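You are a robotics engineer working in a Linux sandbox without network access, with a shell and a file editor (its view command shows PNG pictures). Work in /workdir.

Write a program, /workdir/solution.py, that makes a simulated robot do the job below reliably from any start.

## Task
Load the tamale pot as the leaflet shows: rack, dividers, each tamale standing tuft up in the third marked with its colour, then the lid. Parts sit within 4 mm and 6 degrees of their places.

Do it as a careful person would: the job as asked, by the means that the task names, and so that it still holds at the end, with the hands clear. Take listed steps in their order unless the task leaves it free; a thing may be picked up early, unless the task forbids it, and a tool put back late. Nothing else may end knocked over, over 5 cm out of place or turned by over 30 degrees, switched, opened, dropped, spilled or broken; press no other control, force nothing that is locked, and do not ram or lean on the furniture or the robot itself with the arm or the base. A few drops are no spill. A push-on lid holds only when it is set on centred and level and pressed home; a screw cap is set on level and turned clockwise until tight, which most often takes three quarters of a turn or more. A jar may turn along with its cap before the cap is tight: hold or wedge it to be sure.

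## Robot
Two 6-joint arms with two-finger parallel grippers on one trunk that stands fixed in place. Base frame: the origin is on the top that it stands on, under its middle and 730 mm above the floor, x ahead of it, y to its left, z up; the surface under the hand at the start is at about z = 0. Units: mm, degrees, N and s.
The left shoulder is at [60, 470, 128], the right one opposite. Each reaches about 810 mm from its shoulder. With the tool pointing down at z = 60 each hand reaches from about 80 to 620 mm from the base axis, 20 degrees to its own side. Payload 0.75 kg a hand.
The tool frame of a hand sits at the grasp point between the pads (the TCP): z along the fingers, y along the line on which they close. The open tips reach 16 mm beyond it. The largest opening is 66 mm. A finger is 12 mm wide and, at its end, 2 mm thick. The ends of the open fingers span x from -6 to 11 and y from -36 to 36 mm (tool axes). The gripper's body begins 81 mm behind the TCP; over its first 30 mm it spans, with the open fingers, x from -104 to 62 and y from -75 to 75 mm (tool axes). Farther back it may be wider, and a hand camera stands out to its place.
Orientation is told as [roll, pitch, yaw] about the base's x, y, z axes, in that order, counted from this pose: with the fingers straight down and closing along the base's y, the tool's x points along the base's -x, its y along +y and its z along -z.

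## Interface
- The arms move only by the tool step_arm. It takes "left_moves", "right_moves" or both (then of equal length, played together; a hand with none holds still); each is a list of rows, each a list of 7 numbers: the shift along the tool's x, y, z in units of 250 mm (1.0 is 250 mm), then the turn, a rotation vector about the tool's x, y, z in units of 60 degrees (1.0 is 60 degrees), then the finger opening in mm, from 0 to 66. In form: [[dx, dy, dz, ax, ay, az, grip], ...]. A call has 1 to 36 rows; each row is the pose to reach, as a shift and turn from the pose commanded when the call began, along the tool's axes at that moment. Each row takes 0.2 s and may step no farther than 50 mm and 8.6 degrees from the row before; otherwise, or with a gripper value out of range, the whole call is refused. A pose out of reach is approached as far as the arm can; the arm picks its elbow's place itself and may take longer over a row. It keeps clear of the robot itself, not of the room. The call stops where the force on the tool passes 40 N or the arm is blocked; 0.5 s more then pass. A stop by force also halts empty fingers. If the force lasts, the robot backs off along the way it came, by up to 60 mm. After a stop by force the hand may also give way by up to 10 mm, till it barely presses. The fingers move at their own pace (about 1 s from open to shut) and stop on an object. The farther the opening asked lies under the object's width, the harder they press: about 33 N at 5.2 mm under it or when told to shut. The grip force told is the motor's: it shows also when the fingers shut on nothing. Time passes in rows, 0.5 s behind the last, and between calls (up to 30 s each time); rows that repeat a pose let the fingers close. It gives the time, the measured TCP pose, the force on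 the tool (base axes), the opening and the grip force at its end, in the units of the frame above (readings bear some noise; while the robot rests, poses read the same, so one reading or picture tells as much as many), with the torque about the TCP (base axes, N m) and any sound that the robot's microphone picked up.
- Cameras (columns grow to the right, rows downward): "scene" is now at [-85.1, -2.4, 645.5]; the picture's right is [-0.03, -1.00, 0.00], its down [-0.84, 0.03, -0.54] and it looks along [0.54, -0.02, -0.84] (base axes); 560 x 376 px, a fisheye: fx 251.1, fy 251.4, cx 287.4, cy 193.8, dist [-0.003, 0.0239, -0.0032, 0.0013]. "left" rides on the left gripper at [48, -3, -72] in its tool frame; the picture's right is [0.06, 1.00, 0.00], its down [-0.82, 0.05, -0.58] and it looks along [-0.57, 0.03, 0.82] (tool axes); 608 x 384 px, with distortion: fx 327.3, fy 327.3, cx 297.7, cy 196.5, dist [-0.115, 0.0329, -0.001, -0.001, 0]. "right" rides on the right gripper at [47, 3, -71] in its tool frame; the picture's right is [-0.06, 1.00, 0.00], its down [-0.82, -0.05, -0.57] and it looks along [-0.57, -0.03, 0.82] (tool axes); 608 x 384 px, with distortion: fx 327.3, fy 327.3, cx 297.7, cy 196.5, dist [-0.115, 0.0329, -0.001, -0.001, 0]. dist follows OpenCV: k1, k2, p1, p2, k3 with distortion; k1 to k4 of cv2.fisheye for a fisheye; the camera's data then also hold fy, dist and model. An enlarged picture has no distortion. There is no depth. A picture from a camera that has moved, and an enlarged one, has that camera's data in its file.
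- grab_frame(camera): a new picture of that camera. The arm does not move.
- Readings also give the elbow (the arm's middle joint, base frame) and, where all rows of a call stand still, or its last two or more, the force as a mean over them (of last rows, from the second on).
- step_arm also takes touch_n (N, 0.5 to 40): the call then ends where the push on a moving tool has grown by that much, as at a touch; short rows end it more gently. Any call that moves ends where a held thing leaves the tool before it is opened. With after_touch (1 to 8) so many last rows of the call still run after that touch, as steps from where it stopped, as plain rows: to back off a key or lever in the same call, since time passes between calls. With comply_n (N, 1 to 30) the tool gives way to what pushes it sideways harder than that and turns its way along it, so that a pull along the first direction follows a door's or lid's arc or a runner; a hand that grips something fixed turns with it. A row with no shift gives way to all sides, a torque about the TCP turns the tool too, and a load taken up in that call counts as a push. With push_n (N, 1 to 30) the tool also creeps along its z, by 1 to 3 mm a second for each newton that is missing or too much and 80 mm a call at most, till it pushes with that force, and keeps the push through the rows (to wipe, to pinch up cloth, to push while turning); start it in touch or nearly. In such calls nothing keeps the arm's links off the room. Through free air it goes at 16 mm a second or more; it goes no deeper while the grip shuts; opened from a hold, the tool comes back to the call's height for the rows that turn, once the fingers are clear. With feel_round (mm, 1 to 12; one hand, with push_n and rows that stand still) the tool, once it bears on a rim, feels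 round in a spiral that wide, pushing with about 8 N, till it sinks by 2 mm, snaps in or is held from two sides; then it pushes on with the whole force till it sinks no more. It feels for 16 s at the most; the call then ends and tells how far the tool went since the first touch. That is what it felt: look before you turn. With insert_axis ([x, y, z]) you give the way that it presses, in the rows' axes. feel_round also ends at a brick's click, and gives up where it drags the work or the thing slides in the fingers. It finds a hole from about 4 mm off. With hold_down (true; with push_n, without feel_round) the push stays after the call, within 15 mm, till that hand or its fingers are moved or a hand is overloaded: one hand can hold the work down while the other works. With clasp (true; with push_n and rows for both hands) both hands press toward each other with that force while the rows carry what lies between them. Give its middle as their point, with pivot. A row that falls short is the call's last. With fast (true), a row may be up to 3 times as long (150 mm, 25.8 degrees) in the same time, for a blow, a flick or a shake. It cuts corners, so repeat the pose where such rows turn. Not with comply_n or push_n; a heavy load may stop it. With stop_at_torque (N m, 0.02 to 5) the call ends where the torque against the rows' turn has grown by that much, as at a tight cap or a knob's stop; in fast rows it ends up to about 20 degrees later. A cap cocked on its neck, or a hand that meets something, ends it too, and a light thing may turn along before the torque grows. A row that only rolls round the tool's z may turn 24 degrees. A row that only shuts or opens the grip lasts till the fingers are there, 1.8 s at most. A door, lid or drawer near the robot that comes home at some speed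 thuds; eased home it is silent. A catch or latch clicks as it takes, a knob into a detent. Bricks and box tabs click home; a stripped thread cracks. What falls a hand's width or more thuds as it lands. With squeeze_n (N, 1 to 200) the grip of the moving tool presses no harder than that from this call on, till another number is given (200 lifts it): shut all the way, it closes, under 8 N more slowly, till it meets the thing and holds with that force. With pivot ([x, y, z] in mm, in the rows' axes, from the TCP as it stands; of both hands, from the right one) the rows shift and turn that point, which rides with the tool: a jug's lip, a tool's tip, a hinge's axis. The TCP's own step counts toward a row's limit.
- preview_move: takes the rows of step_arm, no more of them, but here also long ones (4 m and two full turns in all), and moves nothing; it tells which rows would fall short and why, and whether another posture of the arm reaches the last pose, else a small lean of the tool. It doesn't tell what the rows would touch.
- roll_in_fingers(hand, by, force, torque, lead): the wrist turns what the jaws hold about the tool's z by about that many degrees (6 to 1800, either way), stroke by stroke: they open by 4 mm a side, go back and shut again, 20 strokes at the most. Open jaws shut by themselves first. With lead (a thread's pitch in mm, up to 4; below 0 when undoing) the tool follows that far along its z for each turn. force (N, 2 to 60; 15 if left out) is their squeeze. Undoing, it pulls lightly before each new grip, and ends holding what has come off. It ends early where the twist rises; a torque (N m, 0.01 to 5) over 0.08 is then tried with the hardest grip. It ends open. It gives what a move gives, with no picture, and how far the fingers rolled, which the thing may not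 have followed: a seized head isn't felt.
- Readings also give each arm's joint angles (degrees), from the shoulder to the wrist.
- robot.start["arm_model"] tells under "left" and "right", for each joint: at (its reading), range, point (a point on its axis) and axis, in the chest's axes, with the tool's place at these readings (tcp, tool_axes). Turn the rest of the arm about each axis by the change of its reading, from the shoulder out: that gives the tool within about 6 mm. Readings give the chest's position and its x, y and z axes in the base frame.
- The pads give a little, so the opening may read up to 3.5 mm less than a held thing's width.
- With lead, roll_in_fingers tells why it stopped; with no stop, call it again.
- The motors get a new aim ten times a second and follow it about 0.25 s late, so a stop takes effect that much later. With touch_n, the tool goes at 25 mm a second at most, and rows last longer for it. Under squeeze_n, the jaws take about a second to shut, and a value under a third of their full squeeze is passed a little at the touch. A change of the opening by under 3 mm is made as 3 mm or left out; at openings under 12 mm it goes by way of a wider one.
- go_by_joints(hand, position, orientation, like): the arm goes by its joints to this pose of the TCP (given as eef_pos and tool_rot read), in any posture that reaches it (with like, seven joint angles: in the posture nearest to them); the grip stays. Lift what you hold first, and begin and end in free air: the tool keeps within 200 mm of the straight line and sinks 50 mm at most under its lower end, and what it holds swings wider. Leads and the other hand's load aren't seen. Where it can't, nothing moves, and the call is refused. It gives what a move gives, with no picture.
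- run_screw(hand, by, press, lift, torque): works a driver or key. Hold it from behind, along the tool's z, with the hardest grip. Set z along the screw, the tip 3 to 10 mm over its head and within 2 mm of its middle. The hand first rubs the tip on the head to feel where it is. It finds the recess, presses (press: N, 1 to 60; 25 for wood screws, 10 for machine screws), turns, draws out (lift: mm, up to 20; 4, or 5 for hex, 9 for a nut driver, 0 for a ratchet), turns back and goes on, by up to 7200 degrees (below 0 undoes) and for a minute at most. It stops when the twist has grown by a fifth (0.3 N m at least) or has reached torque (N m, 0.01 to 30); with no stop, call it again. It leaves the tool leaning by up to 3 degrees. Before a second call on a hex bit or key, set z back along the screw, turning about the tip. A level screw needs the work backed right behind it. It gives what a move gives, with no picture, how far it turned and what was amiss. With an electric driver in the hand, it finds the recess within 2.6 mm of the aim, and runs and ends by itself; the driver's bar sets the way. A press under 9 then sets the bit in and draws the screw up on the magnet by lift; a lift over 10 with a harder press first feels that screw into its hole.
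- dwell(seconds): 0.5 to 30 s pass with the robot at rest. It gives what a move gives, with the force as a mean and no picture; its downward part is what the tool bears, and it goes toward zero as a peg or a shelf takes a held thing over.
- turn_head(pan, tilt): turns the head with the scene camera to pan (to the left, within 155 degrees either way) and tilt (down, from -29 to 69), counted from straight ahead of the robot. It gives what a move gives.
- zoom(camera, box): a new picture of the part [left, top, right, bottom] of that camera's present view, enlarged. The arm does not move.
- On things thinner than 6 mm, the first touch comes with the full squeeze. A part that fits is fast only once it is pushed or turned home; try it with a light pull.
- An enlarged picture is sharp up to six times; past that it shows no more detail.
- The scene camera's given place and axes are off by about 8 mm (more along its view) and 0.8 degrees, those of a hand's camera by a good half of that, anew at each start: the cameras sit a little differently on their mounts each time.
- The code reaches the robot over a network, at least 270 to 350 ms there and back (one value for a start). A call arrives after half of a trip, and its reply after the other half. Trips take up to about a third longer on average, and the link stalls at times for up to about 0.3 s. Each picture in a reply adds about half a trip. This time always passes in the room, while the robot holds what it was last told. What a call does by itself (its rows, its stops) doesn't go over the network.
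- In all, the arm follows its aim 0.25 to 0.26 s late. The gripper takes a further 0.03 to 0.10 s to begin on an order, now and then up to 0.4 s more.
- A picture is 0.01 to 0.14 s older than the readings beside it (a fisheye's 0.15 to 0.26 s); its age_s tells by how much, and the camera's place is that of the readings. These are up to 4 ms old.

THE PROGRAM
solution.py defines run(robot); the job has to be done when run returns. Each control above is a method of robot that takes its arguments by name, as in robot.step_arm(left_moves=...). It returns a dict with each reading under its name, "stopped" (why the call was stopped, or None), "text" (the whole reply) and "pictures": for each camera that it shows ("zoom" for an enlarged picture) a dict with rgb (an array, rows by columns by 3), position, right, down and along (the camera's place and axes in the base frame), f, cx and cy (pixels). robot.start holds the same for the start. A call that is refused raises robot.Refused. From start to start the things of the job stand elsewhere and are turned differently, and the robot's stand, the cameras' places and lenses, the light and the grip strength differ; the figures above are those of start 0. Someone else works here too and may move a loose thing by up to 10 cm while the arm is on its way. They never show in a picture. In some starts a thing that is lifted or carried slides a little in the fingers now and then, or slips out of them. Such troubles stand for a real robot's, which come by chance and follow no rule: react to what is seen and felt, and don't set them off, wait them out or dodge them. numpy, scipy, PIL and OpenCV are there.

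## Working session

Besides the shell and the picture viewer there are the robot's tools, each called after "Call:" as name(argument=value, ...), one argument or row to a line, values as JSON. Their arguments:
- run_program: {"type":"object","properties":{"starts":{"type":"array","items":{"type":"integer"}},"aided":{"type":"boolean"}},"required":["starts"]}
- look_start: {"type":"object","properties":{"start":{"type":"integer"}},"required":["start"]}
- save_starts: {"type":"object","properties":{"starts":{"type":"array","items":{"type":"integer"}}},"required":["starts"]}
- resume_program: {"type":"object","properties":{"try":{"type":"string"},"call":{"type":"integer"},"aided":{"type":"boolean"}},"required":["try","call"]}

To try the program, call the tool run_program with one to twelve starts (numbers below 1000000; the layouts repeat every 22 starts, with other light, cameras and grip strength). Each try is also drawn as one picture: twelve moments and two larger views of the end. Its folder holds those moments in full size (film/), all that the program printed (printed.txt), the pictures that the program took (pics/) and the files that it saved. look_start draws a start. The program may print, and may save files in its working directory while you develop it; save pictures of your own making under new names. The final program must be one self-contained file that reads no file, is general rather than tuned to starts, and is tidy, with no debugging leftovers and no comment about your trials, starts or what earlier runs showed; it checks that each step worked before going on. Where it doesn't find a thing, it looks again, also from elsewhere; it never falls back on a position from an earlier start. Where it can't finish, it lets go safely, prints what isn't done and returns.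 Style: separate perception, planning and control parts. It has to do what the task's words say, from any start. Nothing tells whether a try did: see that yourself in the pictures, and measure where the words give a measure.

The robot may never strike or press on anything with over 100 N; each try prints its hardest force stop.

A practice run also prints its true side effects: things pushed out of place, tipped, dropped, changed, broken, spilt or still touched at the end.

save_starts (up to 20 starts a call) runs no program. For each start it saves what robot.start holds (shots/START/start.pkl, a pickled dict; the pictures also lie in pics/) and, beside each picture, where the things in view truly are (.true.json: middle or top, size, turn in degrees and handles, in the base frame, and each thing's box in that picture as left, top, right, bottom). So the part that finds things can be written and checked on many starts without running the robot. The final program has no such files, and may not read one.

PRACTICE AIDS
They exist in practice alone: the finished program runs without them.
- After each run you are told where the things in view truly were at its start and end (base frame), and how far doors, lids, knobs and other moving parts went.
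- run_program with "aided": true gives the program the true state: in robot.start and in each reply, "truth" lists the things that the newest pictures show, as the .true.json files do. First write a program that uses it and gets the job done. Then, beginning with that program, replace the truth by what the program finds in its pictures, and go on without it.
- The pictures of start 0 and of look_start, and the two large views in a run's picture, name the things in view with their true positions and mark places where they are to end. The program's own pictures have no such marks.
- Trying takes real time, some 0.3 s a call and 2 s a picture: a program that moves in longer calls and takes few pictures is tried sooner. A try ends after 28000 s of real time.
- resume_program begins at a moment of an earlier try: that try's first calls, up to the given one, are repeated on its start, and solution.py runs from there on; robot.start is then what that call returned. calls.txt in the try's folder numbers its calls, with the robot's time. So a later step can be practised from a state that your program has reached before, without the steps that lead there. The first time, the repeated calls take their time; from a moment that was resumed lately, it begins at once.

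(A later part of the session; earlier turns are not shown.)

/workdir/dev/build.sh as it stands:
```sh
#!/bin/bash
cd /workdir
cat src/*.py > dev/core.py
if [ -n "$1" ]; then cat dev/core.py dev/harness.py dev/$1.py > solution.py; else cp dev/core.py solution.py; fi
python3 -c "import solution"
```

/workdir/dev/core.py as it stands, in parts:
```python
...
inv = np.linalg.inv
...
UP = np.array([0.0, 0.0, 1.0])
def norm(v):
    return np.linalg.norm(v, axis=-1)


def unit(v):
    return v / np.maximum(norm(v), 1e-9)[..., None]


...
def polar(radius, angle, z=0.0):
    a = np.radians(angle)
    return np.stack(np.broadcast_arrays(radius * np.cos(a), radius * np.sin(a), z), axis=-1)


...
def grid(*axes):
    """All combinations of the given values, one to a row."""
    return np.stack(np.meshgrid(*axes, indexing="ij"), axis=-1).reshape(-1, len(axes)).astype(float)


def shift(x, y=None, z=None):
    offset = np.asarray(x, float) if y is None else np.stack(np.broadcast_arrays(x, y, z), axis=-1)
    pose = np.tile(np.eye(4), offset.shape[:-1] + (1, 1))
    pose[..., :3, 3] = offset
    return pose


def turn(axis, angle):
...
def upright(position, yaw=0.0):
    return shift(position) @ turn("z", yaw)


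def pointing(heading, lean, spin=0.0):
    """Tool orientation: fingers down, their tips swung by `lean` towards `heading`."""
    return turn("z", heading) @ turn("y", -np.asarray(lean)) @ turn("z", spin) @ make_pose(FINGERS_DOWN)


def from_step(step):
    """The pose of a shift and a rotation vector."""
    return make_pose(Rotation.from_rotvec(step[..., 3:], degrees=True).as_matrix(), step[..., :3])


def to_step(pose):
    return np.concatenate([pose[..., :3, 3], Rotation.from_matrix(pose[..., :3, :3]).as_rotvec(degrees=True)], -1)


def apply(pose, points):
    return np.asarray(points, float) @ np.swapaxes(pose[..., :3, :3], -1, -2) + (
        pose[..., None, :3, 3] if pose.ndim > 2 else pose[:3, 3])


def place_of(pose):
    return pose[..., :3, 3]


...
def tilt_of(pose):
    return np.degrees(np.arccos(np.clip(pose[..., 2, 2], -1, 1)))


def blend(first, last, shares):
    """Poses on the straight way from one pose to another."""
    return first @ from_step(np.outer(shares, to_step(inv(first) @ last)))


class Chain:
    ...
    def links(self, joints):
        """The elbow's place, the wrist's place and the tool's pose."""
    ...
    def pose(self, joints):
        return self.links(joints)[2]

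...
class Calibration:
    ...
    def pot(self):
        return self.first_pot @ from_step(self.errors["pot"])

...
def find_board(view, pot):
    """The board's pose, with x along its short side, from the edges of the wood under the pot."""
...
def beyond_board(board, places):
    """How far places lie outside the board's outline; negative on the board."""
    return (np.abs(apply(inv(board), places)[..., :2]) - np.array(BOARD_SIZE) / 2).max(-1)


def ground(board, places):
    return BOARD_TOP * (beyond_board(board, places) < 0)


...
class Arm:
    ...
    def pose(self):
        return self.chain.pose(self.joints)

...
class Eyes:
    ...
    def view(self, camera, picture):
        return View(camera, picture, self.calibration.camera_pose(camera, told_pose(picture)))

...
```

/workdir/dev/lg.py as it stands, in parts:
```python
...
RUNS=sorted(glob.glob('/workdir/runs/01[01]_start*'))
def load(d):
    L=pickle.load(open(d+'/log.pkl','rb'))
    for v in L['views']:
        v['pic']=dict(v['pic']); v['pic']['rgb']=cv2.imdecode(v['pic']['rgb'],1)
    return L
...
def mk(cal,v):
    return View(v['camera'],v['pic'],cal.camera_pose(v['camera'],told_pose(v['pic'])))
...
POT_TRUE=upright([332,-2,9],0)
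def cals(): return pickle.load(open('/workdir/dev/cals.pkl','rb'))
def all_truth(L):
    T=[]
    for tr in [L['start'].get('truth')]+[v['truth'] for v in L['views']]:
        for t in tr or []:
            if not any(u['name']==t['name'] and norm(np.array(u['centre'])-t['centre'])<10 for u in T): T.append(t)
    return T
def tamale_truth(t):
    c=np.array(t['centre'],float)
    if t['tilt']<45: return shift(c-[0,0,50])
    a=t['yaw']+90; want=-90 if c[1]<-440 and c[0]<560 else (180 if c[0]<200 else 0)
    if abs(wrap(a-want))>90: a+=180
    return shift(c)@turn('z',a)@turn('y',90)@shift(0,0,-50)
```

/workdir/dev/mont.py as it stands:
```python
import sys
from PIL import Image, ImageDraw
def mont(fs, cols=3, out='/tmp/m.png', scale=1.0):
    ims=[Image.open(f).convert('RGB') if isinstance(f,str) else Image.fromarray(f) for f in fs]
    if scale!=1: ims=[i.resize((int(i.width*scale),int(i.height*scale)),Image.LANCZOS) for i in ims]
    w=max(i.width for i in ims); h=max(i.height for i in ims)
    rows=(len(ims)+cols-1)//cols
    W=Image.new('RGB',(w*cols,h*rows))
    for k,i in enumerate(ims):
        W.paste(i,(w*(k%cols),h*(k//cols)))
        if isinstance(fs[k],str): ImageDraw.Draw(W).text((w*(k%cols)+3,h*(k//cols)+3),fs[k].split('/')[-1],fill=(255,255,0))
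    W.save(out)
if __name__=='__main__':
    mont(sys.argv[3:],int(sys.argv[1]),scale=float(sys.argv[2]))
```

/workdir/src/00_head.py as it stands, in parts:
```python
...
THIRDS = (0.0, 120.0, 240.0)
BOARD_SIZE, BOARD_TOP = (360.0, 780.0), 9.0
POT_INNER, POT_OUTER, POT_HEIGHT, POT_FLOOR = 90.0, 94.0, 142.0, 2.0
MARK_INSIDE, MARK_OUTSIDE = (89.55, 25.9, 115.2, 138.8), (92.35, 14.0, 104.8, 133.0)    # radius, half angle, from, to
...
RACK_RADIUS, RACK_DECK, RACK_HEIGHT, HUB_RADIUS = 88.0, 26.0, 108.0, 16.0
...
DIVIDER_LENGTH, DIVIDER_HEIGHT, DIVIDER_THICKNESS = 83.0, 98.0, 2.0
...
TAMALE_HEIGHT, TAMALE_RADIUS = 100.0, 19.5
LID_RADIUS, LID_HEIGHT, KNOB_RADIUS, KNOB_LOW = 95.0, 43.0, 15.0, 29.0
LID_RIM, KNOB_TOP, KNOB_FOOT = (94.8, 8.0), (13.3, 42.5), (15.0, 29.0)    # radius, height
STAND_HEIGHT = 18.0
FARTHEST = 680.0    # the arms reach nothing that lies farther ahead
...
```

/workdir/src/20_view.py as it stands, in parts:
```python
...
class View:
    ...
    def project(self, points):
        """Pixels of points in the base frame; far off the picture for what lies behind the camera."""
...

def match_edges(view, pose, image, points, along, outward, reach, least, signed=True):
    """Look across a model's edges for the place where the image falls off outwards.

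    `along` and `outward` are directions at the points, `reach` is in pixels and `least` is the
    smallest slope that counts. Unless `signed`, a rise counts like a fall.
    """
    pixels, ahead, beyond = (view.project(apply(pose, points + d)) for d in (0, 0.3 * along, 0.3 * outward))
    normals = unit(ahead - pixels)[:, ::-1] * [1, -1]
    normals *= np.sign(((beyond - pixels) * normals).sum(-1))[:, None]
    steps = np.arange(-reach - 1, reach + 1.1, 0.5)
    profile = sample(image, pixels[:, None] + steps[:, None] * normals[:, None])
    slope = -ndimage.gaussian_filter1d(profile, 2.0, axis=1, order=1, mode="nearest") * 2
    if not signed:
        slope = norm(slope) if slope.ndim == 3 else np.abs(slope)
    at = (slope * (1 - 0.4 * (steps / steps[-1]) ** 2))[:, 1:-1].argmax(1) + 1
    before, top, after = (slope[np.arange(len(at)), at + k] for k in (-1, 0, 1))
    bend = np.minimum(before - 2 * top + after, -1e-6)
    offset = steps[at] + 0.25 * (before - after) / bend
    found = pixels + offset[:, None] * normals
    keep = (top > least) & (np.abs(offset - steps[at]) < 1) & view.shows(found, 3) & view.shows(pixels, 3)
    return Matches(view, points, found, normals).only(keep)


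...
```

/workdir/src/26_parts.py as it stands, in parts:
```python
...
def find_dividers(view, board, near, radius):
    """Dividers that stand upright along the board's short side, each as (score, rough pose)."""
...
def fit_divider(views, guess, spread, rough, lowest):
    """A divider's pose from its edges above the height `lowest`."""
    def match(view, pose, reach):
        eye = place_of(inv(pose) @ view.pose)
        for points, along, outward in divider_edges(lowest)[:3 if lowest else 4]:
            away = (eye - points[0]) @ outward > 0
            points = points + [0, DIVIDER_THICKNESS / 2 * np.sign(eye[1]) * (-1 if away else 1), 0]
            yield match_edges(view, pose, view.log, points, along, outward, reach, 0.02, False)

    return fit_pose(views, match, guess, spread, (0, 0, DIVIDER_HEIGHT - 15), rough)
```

View /tmp/m2.png

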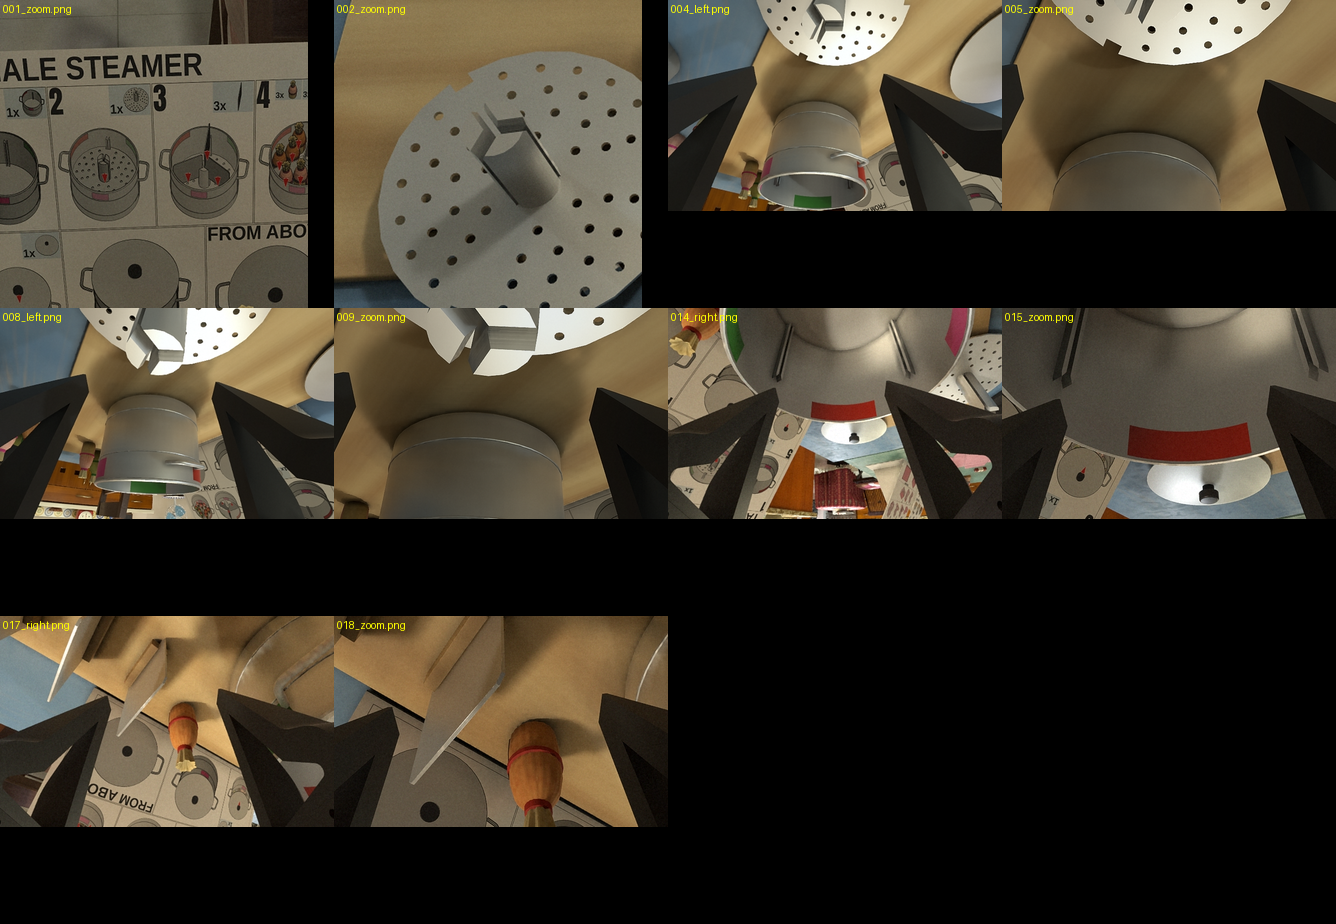

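View /tmp/m.png

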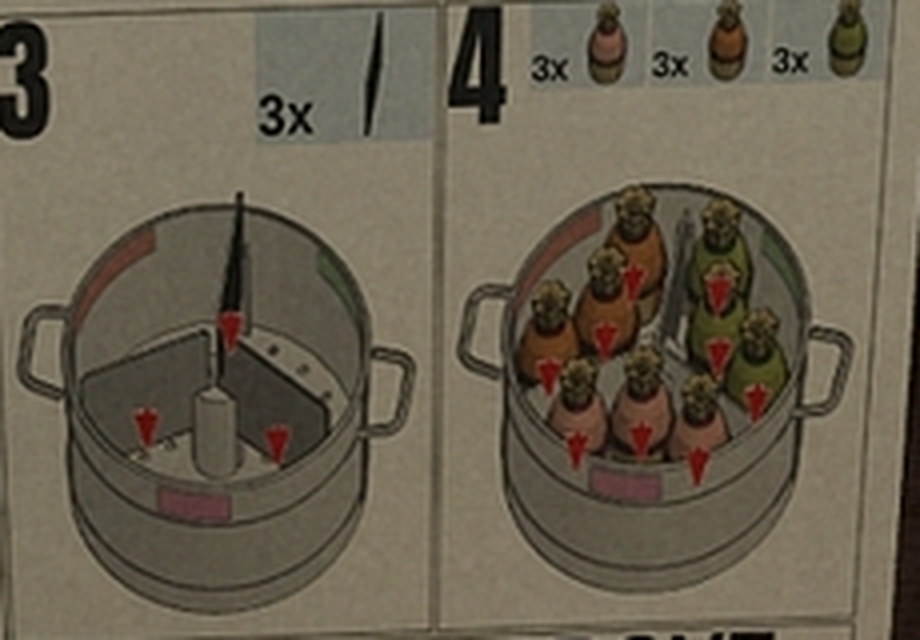

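```bash
cd /workdir && export OMP_NUM_THREADS=1 && python3 - <<'E'
import re
p='src/20_view.py'; s=open(p).read()
s=s.replace('''def match_edges(view, pose, image, points, along, outward, reach, least, signed=True):
    """Look across a model's edges for the place where the image falls off outwards.

    `along` and `outward` are directions at the points, `reach` is in pixels and `least` is the
    smallest slope that counts. Unless `signed`, a rise counts like a fall.
    """
''','''def match_edges(view, pose, image, points, along, outward, reach, least, signed=True, twin=None):
    """Look across a model's edges for the place where the image falls off outwards.

    `along` and `outward` are directions at the points, `reach` is in pixels and `least` is the
    smallest slope that counts. Unless `signed`, a rise counts like a fall. `twin` is the way to a
    second edge that runs close beside a straight one.
    """
''')
s=s.replace('''        slope = norm(slope) if slope.ndim == 3 else np.abs(slope)
''','''        slope = norm(slope) if slope.ndim == 3 else np.abs(slope)
    if twin is not None:
        apart = ((view.project(apply(pose, points + twin)) - pixels) * normals).sum(-1).mean()
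        slope = slope + 0.8 * ndimage.shift(slope, (0, -2 * apart), order=1, mode="nearest")
''')
open(p,'w').write(s)
p='src/26_parts.py'; s=open(p).read()
s=s.replace('''            away = (eye - points[0]) @ outward > 0
            points = points + [0, DIVIDER_THICKNESS / 2 * np.sign(eye[1]) * (-1 if away else 1), 0]
            yield match_edges(view, pose, view.log, points, along, outward, reach, 0.02, False)
''','''            through = np.array([0, DIVIDER_THICKNESS * np.sign(eye[1]), 0])
            if (eye - points[0]) @ outward > 0:
                yield match_edges(view, pose, view.log, points - through / 2, along, outward, reach, 0.03, False, through)
            elif abs(eye[1]) > 25:
                yield match_edges(view, pose, view.log, points + through / 2, along, outward, reach, 0.02, False)
''')
open(p,'w').write(s)
E
dev/build.sh e5; cat > dev/t19.py <<'E'
from lg import *
C=cals()
for d in RUNS:
    L=load(d); cal=C[d]; G=cal.pot@inv(POT_TRUE); T=all_truth(L); board=find_board(mk(cal,L['views'][0]),cal.pot)
    V=[mk(cal,v) for v in L['views']]; print(d[-7:],end=' ')
    R=find_dividers(V[7],board,[300,0],450)
    for s,P in sorted(R[:3],key=lambda r:-r[1][1,3]):
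        f=fit_divider([V[7]],P,[4,4,.3,2,.3,1],4,18); Q=inv(G)@f.pose; print(' ',np.round(place_of(inv(G)@P)[:2]),f.support,np.round(apply(Q,[0,0,49])[:2],1),np.round(to_step(Q)[[3,5]],1),end='')
    print()
E
cd dev; python3 t19.py
```

```text
_start1   [ 438. -166.] 47 [ 445.1 -169.8] [-1.7 -0.1]  [ 442. -236.] 53 [ 445.8 -239.8] [-1.9 -0.2]  [ 441. -306.] 53 [ 445.9 -309.7] [-1.8 -0.1]
_start0   [ 437. -166.] 48 [ 445.4 -169.7] [-1.8 -0.1]  [ 439. -236.] 53 [ 445.8 -239.6] [-1.8 -0.2]  [ 441. -306.] 49 [ 445.5 -309.2] [-1.5 -0.1]
start11   [ 437. -166.] 48 [ 445.1 -169.5] [-1.6 -0.2]  [ 441. -236.] 53 [ 445.7 -239.5] [-1.8 -0.2]  [ 444. -308.] 52 [ 446.1 -309.6] [-2.  -0.2]
start13   [ 439. -166.] 50 [ 444.9 -169.6] [-1.6 -0.2]  [ 441. -236.] 53 [ 445.4 -239.6] [-1.8 -0.3]  [ 442. -306.] 54 [ 445.8 -309.5] [-1.8 -0.1]
start15   [ 438. -167.] 48 [ 445.1 -170. ] [-1.8 -0.2]  [ 442. -237.] 53 [ 445.5 -239.9] [-1.9 -0.2]  [ 442. -307.] 53 [ 445.8 -309.9] [-2.  -0.3]
start16   [ 449. -170.] 46 [ 445.6 -169.9] [-1.7 -0.1]  [ 439. -236.] 53 [ 445.4 -239.9] [-1.9 -0.2]  [ 441. -306.] 53 [ 445.5 -309.8] [-1.9 -0.2]
start19   [ 442. -168.] 43 [ 445.7 -169.8] [-1.9 -0.1]  [ 438. -236.] 53 [ 445.4 -239.5] [-1.8 -0.3]  [ 440. -306.] 54 [ 445.7 -309.5] [-1.9 -0.2]
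start21   [ 439. -167.] 46 [ 445.5 -169.6] [-1.7 -0.1]  [ 441. -237.] 53 [ 445.7 -239.5] [-1.8 -0.3]  [ 443. -307.] 54 [ 445.9 -309.5] [-1.9 -0.2]
_start4   [ 443. -168.] 47 [ 445.  -169.6] [-1.5 -0.1]  [ 437. -236.] 53 [ 445.3 -239.7] [-1.7 -0.3]  [ 443. -308.] 54 [ 445.6 -309.7] [-1.9 -0.2]
_start7   [ 436. -167.] 46 [ 444.9 -170. ] [-1.7 -0.1]  [ 440. -237.] 53 [ 445.4 -240.1] [-1.8 -0.2]  [ 440. -307.] 54 [ 445.4 -310.1] [-1.8 -0.2]
_start9   [ 439. -167.] 48 [ 445.3 -169.9] [-1.8 -0.1]  [ 437. -235.] 53 [ 445.2 -239.8] [-1.8 -0.3]  [ 439. -305.] 53 [ 445.3 -309.7] [-1.9 -0.2]
```

```bash
cd /workdir/dev && export OMP_NUM_THREADS=1 && cat > t20.py <<'E'
from lg import *
C=cals(); d=RUNS[1]; L=load(d); cal=C[d]; G=cal.pot@inv(POT_TRUE)
ims=[]
for i,k in ((0,3),(4,2)):
    view=mk(cal,L['views'][i])
    im=cv2.resize((view.rgb**0.6*9).clip(0,255).astype(np.uint8),None,fx=k,fy=k,interpolation=cv2.INTER_CUBIC)
    for r,z,col in ((115,0,(255,0,0)),(75,20,(0,255,0)),(55,60,(255,255,0)),(50,128,(0,255,255))):
        for p in view.project(apply(G,polar(r,np.arange(0,360,8),z)+[60,-470,0]))*k+(k-1)/2: cv2.circle(im,p.round().astype(int),2,col,-1)
    if i==0:
      for p in view.project(apply(G,np.concatenate([polar(50,np.arange(0,360,8),0),grid([-40,-90],[0],np.arange(0,600,20))])))*k+(k-1)/2: cv2.circle(im,p.round().astype(int),2,(255,0,255),-1)
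    ims.append(im[430:1130,700:1500] if i==0 else im[420:1120,420:1120])
mont(ims,2)
E
python3 t20.py
```

```text
(no output)
```

View /tmp/m.png

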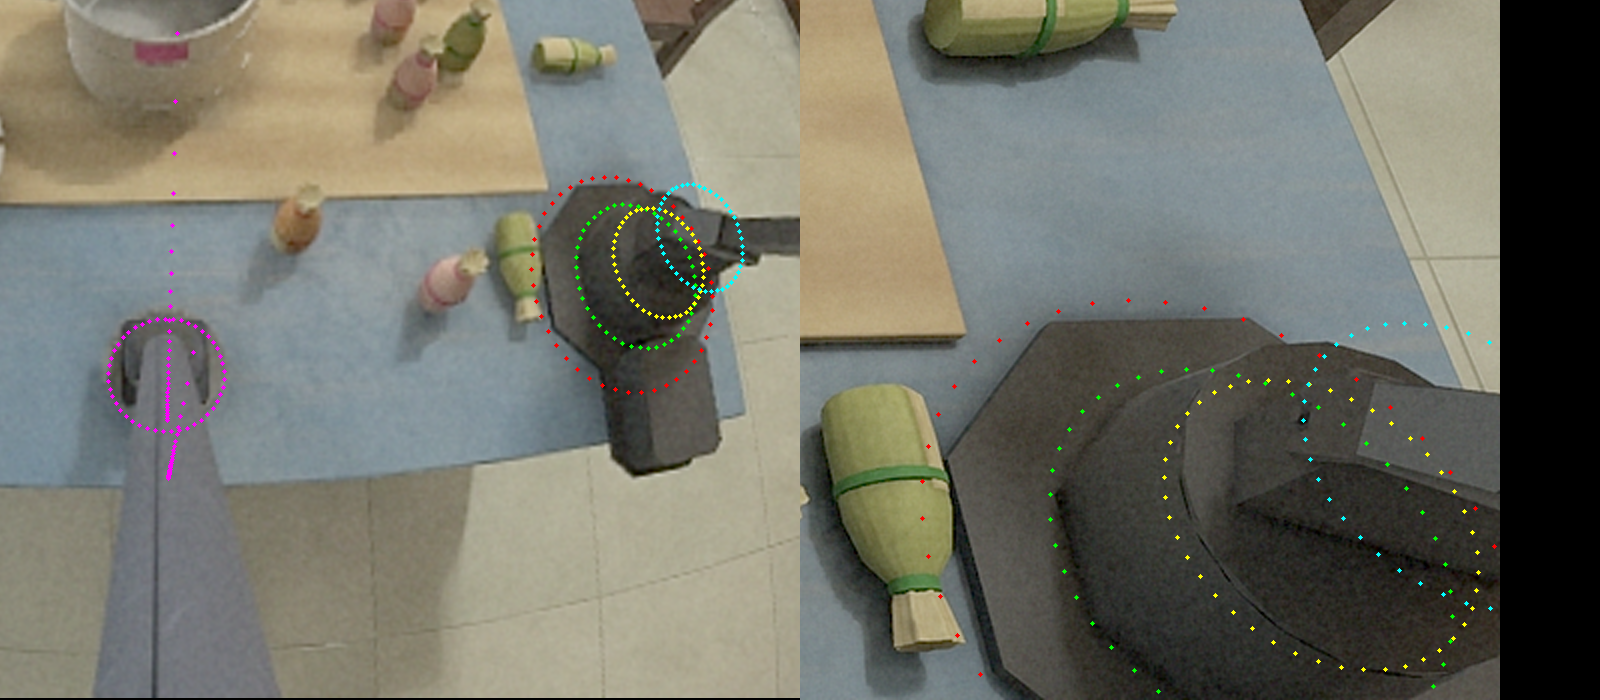

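```bash
cd /workdir && cat > src/40_shapes.py <<'E'
# ======================================================================================
# Planning: the shapes of the station, the parts and the arms
# ======================================================================================

FAR = 30.0    # clearances are told up to this much


@dataclass
class Solid:
    """A box with two half widths, or a tube with an outer and an inner radius, between two heights."""
    pose: np.ndarray
    low: float
    high: float
    halves: tuple = None
    outer: float = None
    inner: float = -np.inf

    @cached_property
    def bounds(self):
        x, y = self.halves or (self.outer, self.outer)
        corners = apply(self.pose, grid([-x, x], [-y, y], [self.low, self.high]))
        return corners.min(0), corners.max(0)

    def distance(self, points):
        x, y, z = apply(inv(self.pose), points).T
        sides = np.abs([x, y]).T - self.halves if self.halves else \
            np.maximum(np.hypot(x, y) - self.outer, self.inner - np.hypot(x, y))
        excess = np.column_stack([sides, np.maximum(z - self.high, self.low - z)])
        return norm(np.maximum(excess, 0)) + np.minimum(excess.max(-1), 0)


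def clearance(solids, middles, radii):
    """For each row of spheres, its distance from the nearest solid."""
    low, high = (middles - radii[:, None]).min(1) - FAR, (middles + radii[:, None]).max(1) + FAR
    gaps = np.full(len(middles), FAR)
    for solid in solids:
        near = (low < solid.bounds[1]).all(-1) & (high > solid.bounds[0]).all(-1)
        if near.any():
            distances = solid.distance(middles[near].reshape(-1, 3)).reshape(-1, len(radii)) - radii
            gaps[near] = np.minimum(gaps[near], distances.min(-1))
    return gaps


def balls(middles, radius):
    return np.column_stack([middles, np.broadcast_to(radius, len(middles))])


def finger_edges(opening, depths):
    """Points on the long edges of both fingers in the tool frame, as [finger, edge, depth]."""
    half = np.interp(depths, [-62, -50, FINGERTIP], [20, 28, 5.75])
    middle = np.interp(depths, [-50, FINGERTIP], [0, 1.75])
    thickness = np.clip(1.5 + 0.43 * (15 - depths), 1.5, 29)
    return np.array([[np.column_stack([middle + edge * half, side * (opening / 2 + face * thickness), depths])
                      for edge, face in itertools.product((-1, 1), (0, 1))] for side in (-1, 1)])


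def finger_balls(opening):
    edges = finger_edges(opening, np.r_[FINGERTIP:-28:-3.0, -31:-76:-8.0])
    return balls(np.concatenate([edges[:, 1::2].reshape(-1, 3), edges[:, ::2, ::2].reshape(-1, 3)]), 0)


GRIPPER_BALLS = np.concatenate([
    balls(grid([-8, 8], np.linspace(-63, 63, 9), [-88]), 15),          # the rail of the fingers
    balls([(49, 0, -84), (34, 0, -100)], 14),                          # the camera
    balls(grid([-98, -75], [-9, 9], [-122, -112]), 22),                # the bracket opposite
    balls([(-45, 0, -115), (-12, 0, -122)], (22, 32)),
    balls(grid([0], [0], [-150, -175, -200]), 38)])                    # the wrist


def arm_clearance(solids, chain, joints, opening, load=None):
    """How far the forearm, the gripper and the spheres of a load in the tool frame stay from the solids."""
    elbow, wrist, tool = chain.links(joints)
    forearm = wrist[:, None] + np.linspace(0, 0.8, 6)[:, None] * (elbow - wrist)[:, None]
    gaps = clearance(solids, forearm, np.full(6, 36.0))
    for group in (GRIPPER_BALLS, finger_balls(opening)) + (() if load is None else (load,)):
        gaps = np.minimum(gaps, clearance(solids, apply(tool, group[:, :3]), group[:, 3]))
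    return gaps


def robot_solids(shoulders):
    """The table, the camera's pole and the feet of the arms."""
    solids = [Solid(np.eye(4), -100, 0, (2000, 2000)), Solid(np.eye(4), 0, 25, outer=50), Solid(np.eye(4), 0, 700, outer=35)]
    for x, y, _ in shoulders:
        solids += [Solid(shift(x, y, 0), 0, high, outer=radius) for high, radius in ((10, 105), (50, 76), (170, 58))]
        solids.append(Solid(shift(x - 130, y, 0), 0, 75, (80, 50)))
    return solids


def station_solids(board, pot):
    """The board, the leaflet that leans behind it, and the pot with its handles and rails."""
    leaflet = board @ shift(BOARD_SIZE[0] / 2 + 3, 0, 0) @ turn("y", 19) @ shift(60, 0, 0)
    return [Solid(board, 0, BOARD_TOP, tuple(np.array(BOARD_SIZE) / 2)), Solid(leaflet, 0, 290, (60, 220)),
            Solid(pot, 0, POT_HEIGHT, outer=POT_OUTER, inner=POT_INNER), Solid(pot, 0, POT_FLOOR, outer=POT_OUTER),
            *(Solid(pot @ shift(0, side * 107, 0), 95, 125, (32, 15)) for side in (-1, 1)),
            *(Solid(pot @ upright(polar(87.0, third), third), 0, RAIL_HEIGHT, (3, 5)) for third in THIRDS)]


def holds(places, headings, leans):
    """Tool poses whose fingertips pinch at the given places of a part."""
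    heading, lean = grid(headings, leans).T
    return (shift(places)[:, None] @ pointing(heading, lean) @ shift(-1, 0, -PINCH)).reshape(-1, 4, 4)


def disc_balls(radius, low, high):
    half = (high - low) / 2
    return balls(np.concatenate([polar(r, np.arange(0, 360, 10), low + half) for r in (radius - half, radius / 2)]), half)


@dataclass
class Shape:
    """What planning knows of a kind of part, in the part's own frame."""
    solids: list        # each as the arguments of a Solid after its pose
    balls: np.ndarray
    alike: np.ndarray   # turns that leave the part looking the same
    grasps: np.ndarray
    width: float        # where it is grasped
    squeeze: float


ANY_TURN = turn("z", np.arange(0, 360, 10))
TAMALE_SOLIDS = [(0, 62, None, TAMALE_RADIUS), (62, 72, None, 16), (72, TAMALE_HEIGHT, None, 11.7)]
TAMALE_BALLS = np.concatenate([balls(grid([0], [0], [20, 35, 50, 64, 88]), (19.5, 19.5, 19.5, 16, 12)),
                               balls(polar(12.0, np.arange(0, 360, 45), 5), 5)])
SHAPES = {
    "rack": Shape([(0, RACK_DECK, None, RACK_RADIUS), (0, RACK_HEIGHT, None, HUB_RADIUS)],
                  disc_balls(RACK_RADIUS, 0, RACK_DECK), turn("z", THIRDS),
                  holds([(0, 0, RACK_HEIGHT - 14)], np.arange(0, 120, 10), np.arange(5, 36, 5)), 2 * HUB_RADIUS, 30),
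    "divider": Shape([(0, DIVIDER_HEIGHT, (DIVIDER_LENGTH / 2, DIVIDER_THICKNESS / 2))],
                     balls(grid(np.linspace(-0.5, 0.5, 7) * DIVIDER_LENGTH, [0], np.linspace(0, DIVIDER_HEIGHT, 8)), 1),
                     turn("z", [0, 180]), holds(grid([-12, 0, 12], [0], [DIVIDER_HEIGHT - 14]), [0], np.arange(-40, 41, 5)),
                     DIVIDER_THICKNESS, 30),
    "tamale": Shape(TAMALE_SOLIDS, TAMALE_BALLS, ANY_TURN, holds([(0, 0, 88)], [0], np.arange(-10, 36, 5)), 22, 6),
    "lid": Shape([(0, 14, None, LID_RADIUS), (0, 22, None, 50), (0, LID_HEIGHT, None, KNOB_RADIUS)],
                 disc_balls(LID_RADIUS, 0, 16), ANY_TURN,
                 holds([(0, 0, KNOB_LOW + 5)], [0], np.arange(0, 36, 5)), 2 * KNOB_RADIUS, 30)}
LYING_TAMALE = Shape(TAMALE_SOLIDS, TAMALE_BALLS, ANY_TURN, holds([(0, 0, 44)], [0], np.r_[-125:-39:5, 40:126:5]) @ shift(0, 0, 4),
                     2 * TAMALE_RADIUS, 6)


@dataclass(eq=False)
class Part:
    kind: str
    pose: np.ndarray
    colour: str = None

    @property
    def name(self):
        return f"{self.colour} {self.kind}" if self.colour else self.kind

    @property
    def lies(self):
        return self.kind == "tamale" and tilt_of(self.pose) > 45

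    @property
    def shape(self):
        return LYING_TAMALE if self.lies else SHAPES[self.kind]

    @property
    def solids(self):
        return [Solid(self.pose, *size) for size in self.shape.solids]


@dataclass(eq=False)
class Seat:
    """A place in the pot's frame, what belongs there, and the part that is there."""
    kind: str
    pose: np.ndarray
    colour: str = None
    part: Part = None


def seats_in_order(thirds):
    """The places of the leaflet's steps. In each third the tamale next to the hub comes last."""
    deck = POT_FLOOR + RACK_DECK
    return [Seat("rack", shift(0, 0, POT_FLOOR)),
            *(Seat("divider", upright(polar(DIVIDER_SEAT, third, deck), third)) for third in THIRDS),
            *(Seat("tamale", shift(polar(radius, thirds[colour] + angle, deck)), colour)
              for colour in COLOURS for radius, angle in TAMALE_SEATS),
            Seat("lid", shift(0, 0, POT_HEIGHT - LID_SKIRT))]


@dataclass
class World:
    """All that is known of the work place."""
    fixed: list
    pot: np.ndarray = None
    thirds: dict = None
    board: np.ndarray = None
    loose: list = field(default_factory=list)
    seats: list = field(default_factory=list)

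    def solids(self, without=None):
        parts = self.loose + [seat.part for seat in self.seats if seat.part]
        station = [] if self.board is None else station_solids(self.board, self.pot)
        return self.fixed + station + [solid for part in parts if part is not without for solid in part.solids]

    def in_pot(self, pose):
        return norm(place_of(inv(self.pot) @ pose)[..., :2]) < POT_OUTER


E
cat > src/45_plan.py <<'E'
# ======================================================================================
# Planning: grasps and ways
# ======================================================================================

STAND_OFF = 70.0     # from this far back along the fingers the hand comes in, and there it goes back to
WIDE, SNUG = 24.0, 9.0    # how much wider than a part the fingers are to take it and to let it go


def raised(poses, height):
    return shift(0, 0, height) @ poses


def backed(poses, distance):
    return poses @ shift(0, 0, -np.asarray(distance, float))


def hover_height(world, pose):
    """How far above a resting pose a part hangs clear of the pot's rim or of the table."""
    rim = place_of(world.pot)[2] + POT_HEIGHT
    return np.where(world.in_pot(pose), np.maximum(rim + 10 - place_of(pose)[..., 2], 25), 35.0)


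def strain(solids, chain, tools, rise, opening):
    """How hard it is for an arm to come to each tool pose and to leave it; infinite if it cannot."""
    ways = np.stack([tools, raised(tools, 0.12 * rise), raised(tools, 0.3 * rise), raised(tools, rise),
                     backed(tools, 0.3 * STAND_OFF), backed(tools, STAND_OFF)], 1)
    joints = chain.joints(ways)
    slack = chain.slack(joints).min(1)
    able = (slack > 0) & (np.ptp(joints, axis=1).max(-1) < 70)
    costs = np.full(len(tools), np.inf)
    if able.any():
        gap = arm_clearance(solids, chain, joints[able].reshape(-1, 6), opening).reshape(able.sum(), -1).min(1)
        twist = ((joints[able, 0][:, [3, 5]] / [100, 140]) ** 2).sum(-1)
        costs[able] = np.where(gap > 0, 10 / (np.maximum(gap, 0) + 1) + 4 / (slack[able] + 2) + twist, np.inf)
    return costs


@dataclass
class Transfer:
    """One arm takes a part at `source` with a grasp and sets it down at `target`."""
    cost: float
    hand: str
    shape: Shape
    grasp: np.ndarray
    source: np.ndarray
    target: np.ndarray


def plan_transfer(world, chains, part, targets):
    """The easiest way to bring a part to one of the target poses, or None."""
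    shape, best = part.shape, None
    sources, targets = part.pose @ shape.alike, (targets[:, None] @ shape.alike).reshape(-1, 4, 4)

    def choose(solids, chain, poses, grasps, opening):
        tools = poses[:, None] @ grasps
        level = np.abs(tools[..., 2, 1]) < np.abs(tools[..., 2, 1]).min() + 0.12
        rise = np.broadcast_to(hover_height(world, poses)[:, None], level.shape)
        costs = np.full(level.shape, np.inf)
        costs[level] = strain(solids, chain, tools[level], rise[level], opening)
        return costs.min(0), costs.argmin(0)

    for hand, chain in chains.items():
        spare = SNUG if world.in_pot(part.pose) else WIDE
        taking, source = choose(world.solids(), chain, sources, shape.grasps, shape.width + spare)
        able = np.isfinite(taking)
        if able.any():
            grasps = shape.grasps[able]
            leaving, target = choose(world.solids(part), chain, targets, grasps, shape.width + SNUG)
            costs = taking[able] + leaving
            k = costs.argmin()
            if costs[k] < (best.cost if best else np.inf):
                best = Transfer(costs[k], hand, shape, grasps[k], sources[source[able][k]], targets[target[k]])
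    return best


def free_spots(world, part, shoulders):
    """A few level places with room around them that are easy to reach, near a part."""
    places = grid(np.arange(170, 480, 20), np.arange(-480, 481, 20), [0])
    places = places[np.abs(beyond_board(world.board, places)) > 35]
    places[:, 2] = ground(world.board, places)
    solids = [solid for solid in world.solids(part) if solid.bounds[1][2] > BOARD_TOP + 1]
    room = np.min([solid.distance(places + 20 * UP) for solid in solids], 0)
    reach = np.min([np.abs(norm(places - shoulder) - 330) for shoulder in shoulders], 0)
    merit = np.minimum(room, 110) - 0.1 * reach - 0.05 * norm(places - place_of(part.pose))
    merit[(room < 55) | world.in_pot(shift(places))] = -np.inf
    spots = []
    while len(spots) < 4 and np.isfinite(merit.max()):
        spots.append(places[merit.argmax()])
        merit[norm(places - spots[-1]) < 70] = -np.inf
    return shift(np.array(spots).reshape(-1, 3))


def plan_loading(world, chains, part, seat):
    """A transfer into the seat if there is one. Else one that stands a tamale up, or lays it down handier."""
    plan = None if part.lies else plan_transfer(world, chains, part, (world.pot @ seat.pose)[None])
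    if plan or part.kind != "tamale":
        return plan
    spots = free_spots(world, part, [chain.shoulder for chain in chains.values()])
    if not len(spots):
        return None
    plan = plan_transfer(world, chains, part, spots)
    if plan or not part.lies:
        return plan
    lying = turn("z", np.arange(90, 271, 30)) @ shift(-TAMALE_HEIGHT / 2, 0, TAMALE_RADIUS) @ turn("y", 90)
    return plan_transfer(world, chains, part, (spots[:, None] @ lying).reshape(-1, 4, 4))


def straight_way(chain, first, last):
    """Joint angles that take the tool straight from one pose to another."""
    step = to_step(inv(first) @ last)
    return chain.joints(blend(first, last, np.linspace(0, 1, 3 + int(max(norm(step[:3]) / 6, norm(step[3:]) / 2)))))


def arched_way(chain, first, last, arch, upward):
    """Joint angles between two postures, the shoulder leaning back by `arch` in the middle.

    `upward`, a direction in the tool frame, is kept from swaying on the way.
    """
    shares = np.linspace(0, 1, 4 + int(np.abs(last - first).max() / 2.5 + arch))[:, None]
    line = first + shares * (last - first)
    _, wrist, tool = chain.links(line)
    arched = chain.links(line - arch * np.sin(np.pi * shares) * [0, 1, 0, 0, 0, 0])[1]
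    sway = np.zeros((len(line), 3))
    if upward is not None:
        now = tool[:, :3, :3] @ upward
        wanted = unit(now[0] + shares * (now[-1] - now[0]))
        sway = unit(np.cross(now, wanted)) * np.degrees(np.arccos(np.clip((now * wanted).sum(-1), -1, 1)))[:, None]
    return chain.joints(from_step(np.hstack([arched, sway])) @ shift(-wrist) @ tool)


def plan_way(solids, chain, joints, goal, opening, load=None, upward=None):
    """Legs of joint angles to a tool pose: straight up, across and straight down, as far as needed."""

    def gaps(way):
        able = chain.slack(way).min() > min(chain.slack(way[[0, -1]]).min(), 0) - 3 and np.abs(np.diff(way, axis=0)).max() < 15
        return arm_clearance(solids, chain, way, opening, load) if able else np.full(len(way), -np.inf)

    def columns(pose):
        found = []
        for height in (0, 30, 60, 95, 130, 170):
            way = straight_way(chain, pose, raised(pose, height))
            room = gaps(way)
            if height and (room.min() < min(room[0], 2) - 2 or not np.isfinite(room[0]) or chain.slack(way[-1]) < 0):
                break
            found.append((height, way, room[-1]))
        return found

    options = sorted(itertools.product(columns(chain.pose(joints)), columns(goal), (0, 10, 20, 35)),
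                     key=lambda option: option[0][0] + option[1][0] + 5 * option[2] + 30 * bool(option[0][0]) + 30 * bool(option[1][0]))
    tried = {}
    for margin, at_ends in ((24, 18), (18, 9), (9, 5), (3, 1)):
        for index, ((up, rise, first_room), (down, fall, last_room), arch) in enumerate(options):
            if min(first_room, last_room) < at_ends:
                continue
            if index not in tried:
                across = arched_way(chain, rise[-1], fall[-1], arch, upward)
                tried[index] = across, gaps(across)
            across, room = tried[index]
            tcp = place_of(chain.pose(across))
            needed = np.minimum(at_ends - 1 + 0.1 * np.minimum(norm(tcp - tcp[0]), norm(tcp - tcp[-1])), margin)
            if (room > needed).all():
                return [rise] * bool(up) + [across] + [fall[::-1]] * bool(down)
    return None


E
python3 - <<'E'
p='/workdir/src/00_head.py'; s=open(p).read()
s=s.replace("POT_INNER, POT_OUTER, POT_HEIGHT, POT_FLOOR = 90.0, 94.0, 142.0, 2.0","POT_INNER, POT_OUTER, POT_HEIGHT, POT_FLOOR, RAIL_HEIGHT = 90.0, 94.0, 142.0, 2.5, 110.5")
s=s.replace("STAND_HEIGHT = 18.0","""STAND_HEIGHT, LID_SKIRT = 18.0, 7.0
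DIVIDER_SEAT, TAMALE_SEATS = 47.0, ((66.3, -38.2), (66.3, 38.2), (39.0, 0.0))    # radius, angle from the mark
FINGERTIP, PINCH = 17.0, 10.0    # how far beyond the TCP the fingers end, and where they pinch""")
open(p,'w').write(s)
E
dev/build.sh e5
cat > dev/p1.py <<'E'
from lg import *
import json
C=cals(); cal=C[RUNS[1]]
chains=cal.chains
def truth_of(n):
    T=[]
    for f in glob.glob(f'/workdir/shots/{n}/pics/*.true.json'):
        d=json.load(open(f)); d=d if isinstance(d,list) else d.get('things',d)
        for t in d:
            if not any(u['name']==t['name'] and norm(np.array(u['centre'])-t['centre'])<10 for u in T): T.append(t)
    return T
def world_of(T):
    w=World(robot_solids([c.shoulder for c in chains.values()]),POT_TRUE,dict(pink=180,red=60,green=-60),upright([337,-2,0]))
    w.seats=seats_in_order(w.thirds)
    for t in T:
        c=np.array(t['centre'],float)
        if 'rack' in t['name']: w.loose.append(Part('rack',upright(c-[0,0,54],t['yaw']+90)))
        elif 'lid' in t['name']: w.loose.append(Part('lid',upright(c-[0,0,21.5])))
        elif 'divider' in t['name']: w.loose.append(Part('divider',upright(c-[0,0,49]))); w.fixed.append(Solid(w.loose[-1].pose,0,18,(36,11)))
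        elif t['name'].endswith('tamale'): w.loose.append(Part('tamale',tamale_truth(t),t['name'].split()[0]))
    return w
PARK={h:shift(300,sg*560,340)@pointing(sg*20,10) for h,sg in (('left',1),('right',-1))}
def sim(n,verbose=True):
    w=world_of(truth_of(n)); q={h:chains[h].joints(PARK[h]) for h in chains}; t00=time.time(); worst=0
    for seat in w.seats:
        for tries in range(4):
            t0=time.time()
            cands=[p for p in w.loose if (p.kind,p.colour)==(seat.kind,seat.colour)]
            if not cands: print(n,'none for',seat.kind,seat.colour); break
            cands=[p for p in cands if not p.lies] or cands
            plans=[(plan_loading(w,chains,p,seat),p) for p in cands]
            plans=[x for x in plans if x[0]]
            if not plans: print(n,'NO PLAN',seat.kind,seat.colour,[place_of(p.pose) for p in cands]); break
            pl,p=min(plans,key=lambda x:x[0].cost); ch=chains[pl.hand]; t1=time.time()
            a=pl.source@pl.grasp; b=pl.target@pl.grasp; sh=pl.shape
            w1=plan_way(w.solids(),ch,q[pl.hand],backed(a,STAND_OFF),sh.width+WIDE)
            load=balls(apply(inv(pl.grasp),sh.balls[:,:3]),sh.balls[:,3])
            w2=plan_way(w.solids(p),ch,ch.joints(raised(a,35)),raised(b,hover_height(w,pl.target)),sh.width,load,pl.grasp[2,:3])
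            ga=arm_clearance(w.solids(),ch,ch.joints(a)[None],sh.width+WIDE)[0]; gb=arm_clearance(w.solids(p),ch,ch.joints(b)[None],sh.width+SNUG)[0]
            def ws(x): return 'NOWAY' if x is None else '/'.join(str(len(l)) for l in x)
            worst=max(worst,pl.cost)
            if verbose or w1 is None or w2 is None or pl.cost>7: print(n,'%-12s %-5s cost %.1f lean %3.0f'%(p.name,pl.hand,pl.cost,180-tilt_of(pl.grasp)),np.round(place_of(pl.source)),np.round(ch.joints(a)),'%.1f'%ga,'->',np.round(place_of(pl.target)),np.round(ch.joints(b)),'%.1f'%gb,ws(w1),ws(w2),'%.1f %.1f'%(t1-t0,time.time()-t1))
            p.pose=pl.target; q[pl.hand]=ch.joints(backed(b,STAND_OFF))
            if w.in_pot(pl.target): w.loose.remove(p); seat.part=p; break
    print(n,'done %.0fs worst %.1f'%(time.time()-t00,worst))
if __name__=='__main__':
    for n in sys.argv[2:]: sim(int(n),sys.argv[1]=='v')
E
cd dev; ls ../shots; ls ../shots/0/pics; export OMP_NUM_THREADS=1; python3 p1.py v 0
```

```text
0
1
10
11
12
13
14
15
16
17
18
19
2
20
21
22
23
24
25
26
27
28
29
3
30
31
32
33
34
35
36
37
38
39
4
5
6
7
8
9
000_left.json
000_left.png
000_left.true.json
000_right.json
000_right.png
000_right.true.json
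000_scene.json
000_scene.png
000_scene.true.json
0 rack         left  cost 1.9 lean  20 [200. 234.   7.] [ 68. -22. 138. -15.  49.  43.] 12.2 -> [332.  -2.  12.] [ 59.  26.  78.   5.  57. -13.] 15.3 41 63/7 0.1 0.1
0 divider      right cost 2.8 lean  40 [ 447. -170.    9.] [ 49.  16. 104. -46.  42.  79.] 12.0 -> [379.  -2.  38.] [ 67.  33.  69. -40.  66.  80.] 16.7 34 8/39/8 0.1 0.1
0 divider      right cost 2.8 lean  35 [ 447. -310.    9.] [ 30.   2. 121. -34.  31.  55.] 12.0 -> [308.  39.  38.] [ 54.  34.  65.  34.  69. -75.] 16.9 35 68 0.1 0.1
0 divider      right cost 1.8 lean   5 [ 447. -240.    9.] [32. 18. 90. -3. 68. 33.] 12.0 -> [308. -43.  38.] [60. 25. 74.  0. 76. -0.] 16.5 56 29 0.0 0.1
0 pink tamale  right cost 4.9 lean  35 [  61. -251.    0.] [ 89. -46. 160.   1.  32.  -1.] 9.6 -> [280.  39.  38.] [ 58.  23.  83.  30.  50. -56.] 2.0 39 43/7 0.6 0.1
0 pink tamale  right cost 1.3 lean   0 [ 263. -248.    9.] [ 48.  -6. 120.   0.  65.  -2.] 11.7 -> [ 210. -220.    9.] [ 59.  -7. 122.   0.  65.  -1.] 30.0 35 8 1.2 0.1
0 pink tamale  right cost 1.3 lean   0 [ 210. -220.    9.] [ 59.  -7. 122.   0.  65.  -1.] 11.7 -> [ 210. -220.    9.] [ 59.  -7. 122.   0.  65.  -1.] 30.0 4 4 0.9 0.1
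0 pink tamale  right cost 1.3 lean   0 [ 210. -220.    9.] [ 59.  -7. 122.   0.  65.  -1.] 11.7 -> [ 210. -220.    9.] [ 59.  -7. 122.   0.  65.  -1.] 30.0 4 4 1.0 0.1
0 pink tamale  right cost 1.3 lean   0 [ 210. -220.    9.] [ 59.  -7. 122.   0.  65.  -1.] 11.7 -> [ 210. -220.    9.] [ 59.  -7. 122.   0.  65.  -1.] 30.0 4 4 0.9 0.1
0 pink tamale  right cost 2.5 lean  15 [ 342. -242.    9.] [ 39.  -4. 120.   0.  49.  -1.] 10.6 -> [293.  -2.  38.] [ 68.  27.  71. -12.  72.  50.] 8.7 12 43 0.4 0.1
0 red tamale   left  cost 4.9 lean  35 [ 122. -119.    0.] [ 82.  28.  83.   8.  35. -12.] 9.6 -> [394.  23.  38.] [ 61.  23.  82. -30.  50.  56.] 2.0 24 33/13 0.4 0.1
0 red tamale   right cost 9.0 lean  35 [477. -85.   9.] [ 41.  23.  89.  10.  34. -15.] 9.6 -> [323.  64.  38.] [65. 26. 78. -4. 41.  7.] 0.3 40 24/13/7 0.2 0.1
0 red tamale   right cost 4.9 lean  25 [ 474. -378.    9.] [ 13.   2. 115.  -2.  38.   5.] 10.0 -> [352.  32.  38.] [60. 29. 70.  0. 56. -0.] 1.9 34 41 0.1 0.1
0 green tamale right cost 1.3 lean   0 [ 309. -312.    9.] [ 32.  -7. 122.   0.  65.   2.] 11.7 -> [ 310. -300.    9.] [ 34.  -5. 120.   0.  65.   4.] 30.0 20 4 0.6 0.1
0 green tamale right cost 1.3 lean   0 [ 310. -300.    9.] [ 34.  -5. 120.   0.  65.   4.] 11.7 -> [ 310. -300.    9.] [ 34.  -5. 120.   0.  65.   4.] 30.0 4 4 0.6 0.1
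0 green tamale right cost 1.3 lean   0 [ 310. -300.    9.] [ 34.  -5. 120.   0.  65.   4.] 11.7 -> [ 310. -300.    9.] [ 34.  -5. 120.   0.  65.   4.] 30.0 4 4 0.5 0.1
0 green tamale right cost 1.3 lean   0 [ 310. -300.    9.] [ 34.  -5. 120.   0.  65.   4.] 11.7 -> [ 310. -300.    9.] [ 34.  -5. 120.   0.  65.   4.] 30.0 4 4 0.5 0.1
0 green tamale right cost 5.0 lean  35 [ 310. -300.    9.] [ 37. -25. 146. -10.  24.  15.] 9.6 -> [394. -27.  38.] [ 61.  23.  83. -30.  50.  56.] 2.0 18 42/13 0.2 0.1
0 green tamale right cost 3.0 lean  45 [ 312. -416.   19.] [-28.  12. 134.  42.  67.  33.] 7.7 -> [ 410. -480.    0.] [ -25.   17.  117.   47.   69. -132.] 30.0 64 80 0.7 0.1
0 green tamale right cost 2.5 lean  15 [ 410. -480.    0.] [ -2.  -5. 123.   1.  47.  -2.] 10.6 -> [352. -36.  38.] [ 52.  27.  71.  12.  72. -51.] 8.7 64 44 0.2 0.1
0 lid          left  cost 2.9 lean  15 [485. 336.  10.] [ 17.  15. 106.   1.  44.  -4.] 3.6 -> [332.  -2. 144.] [60. 28. 60. -0. 78.  0.] 30.0 37 43 0.1 0.1
0 done 11s worst 9.0
```

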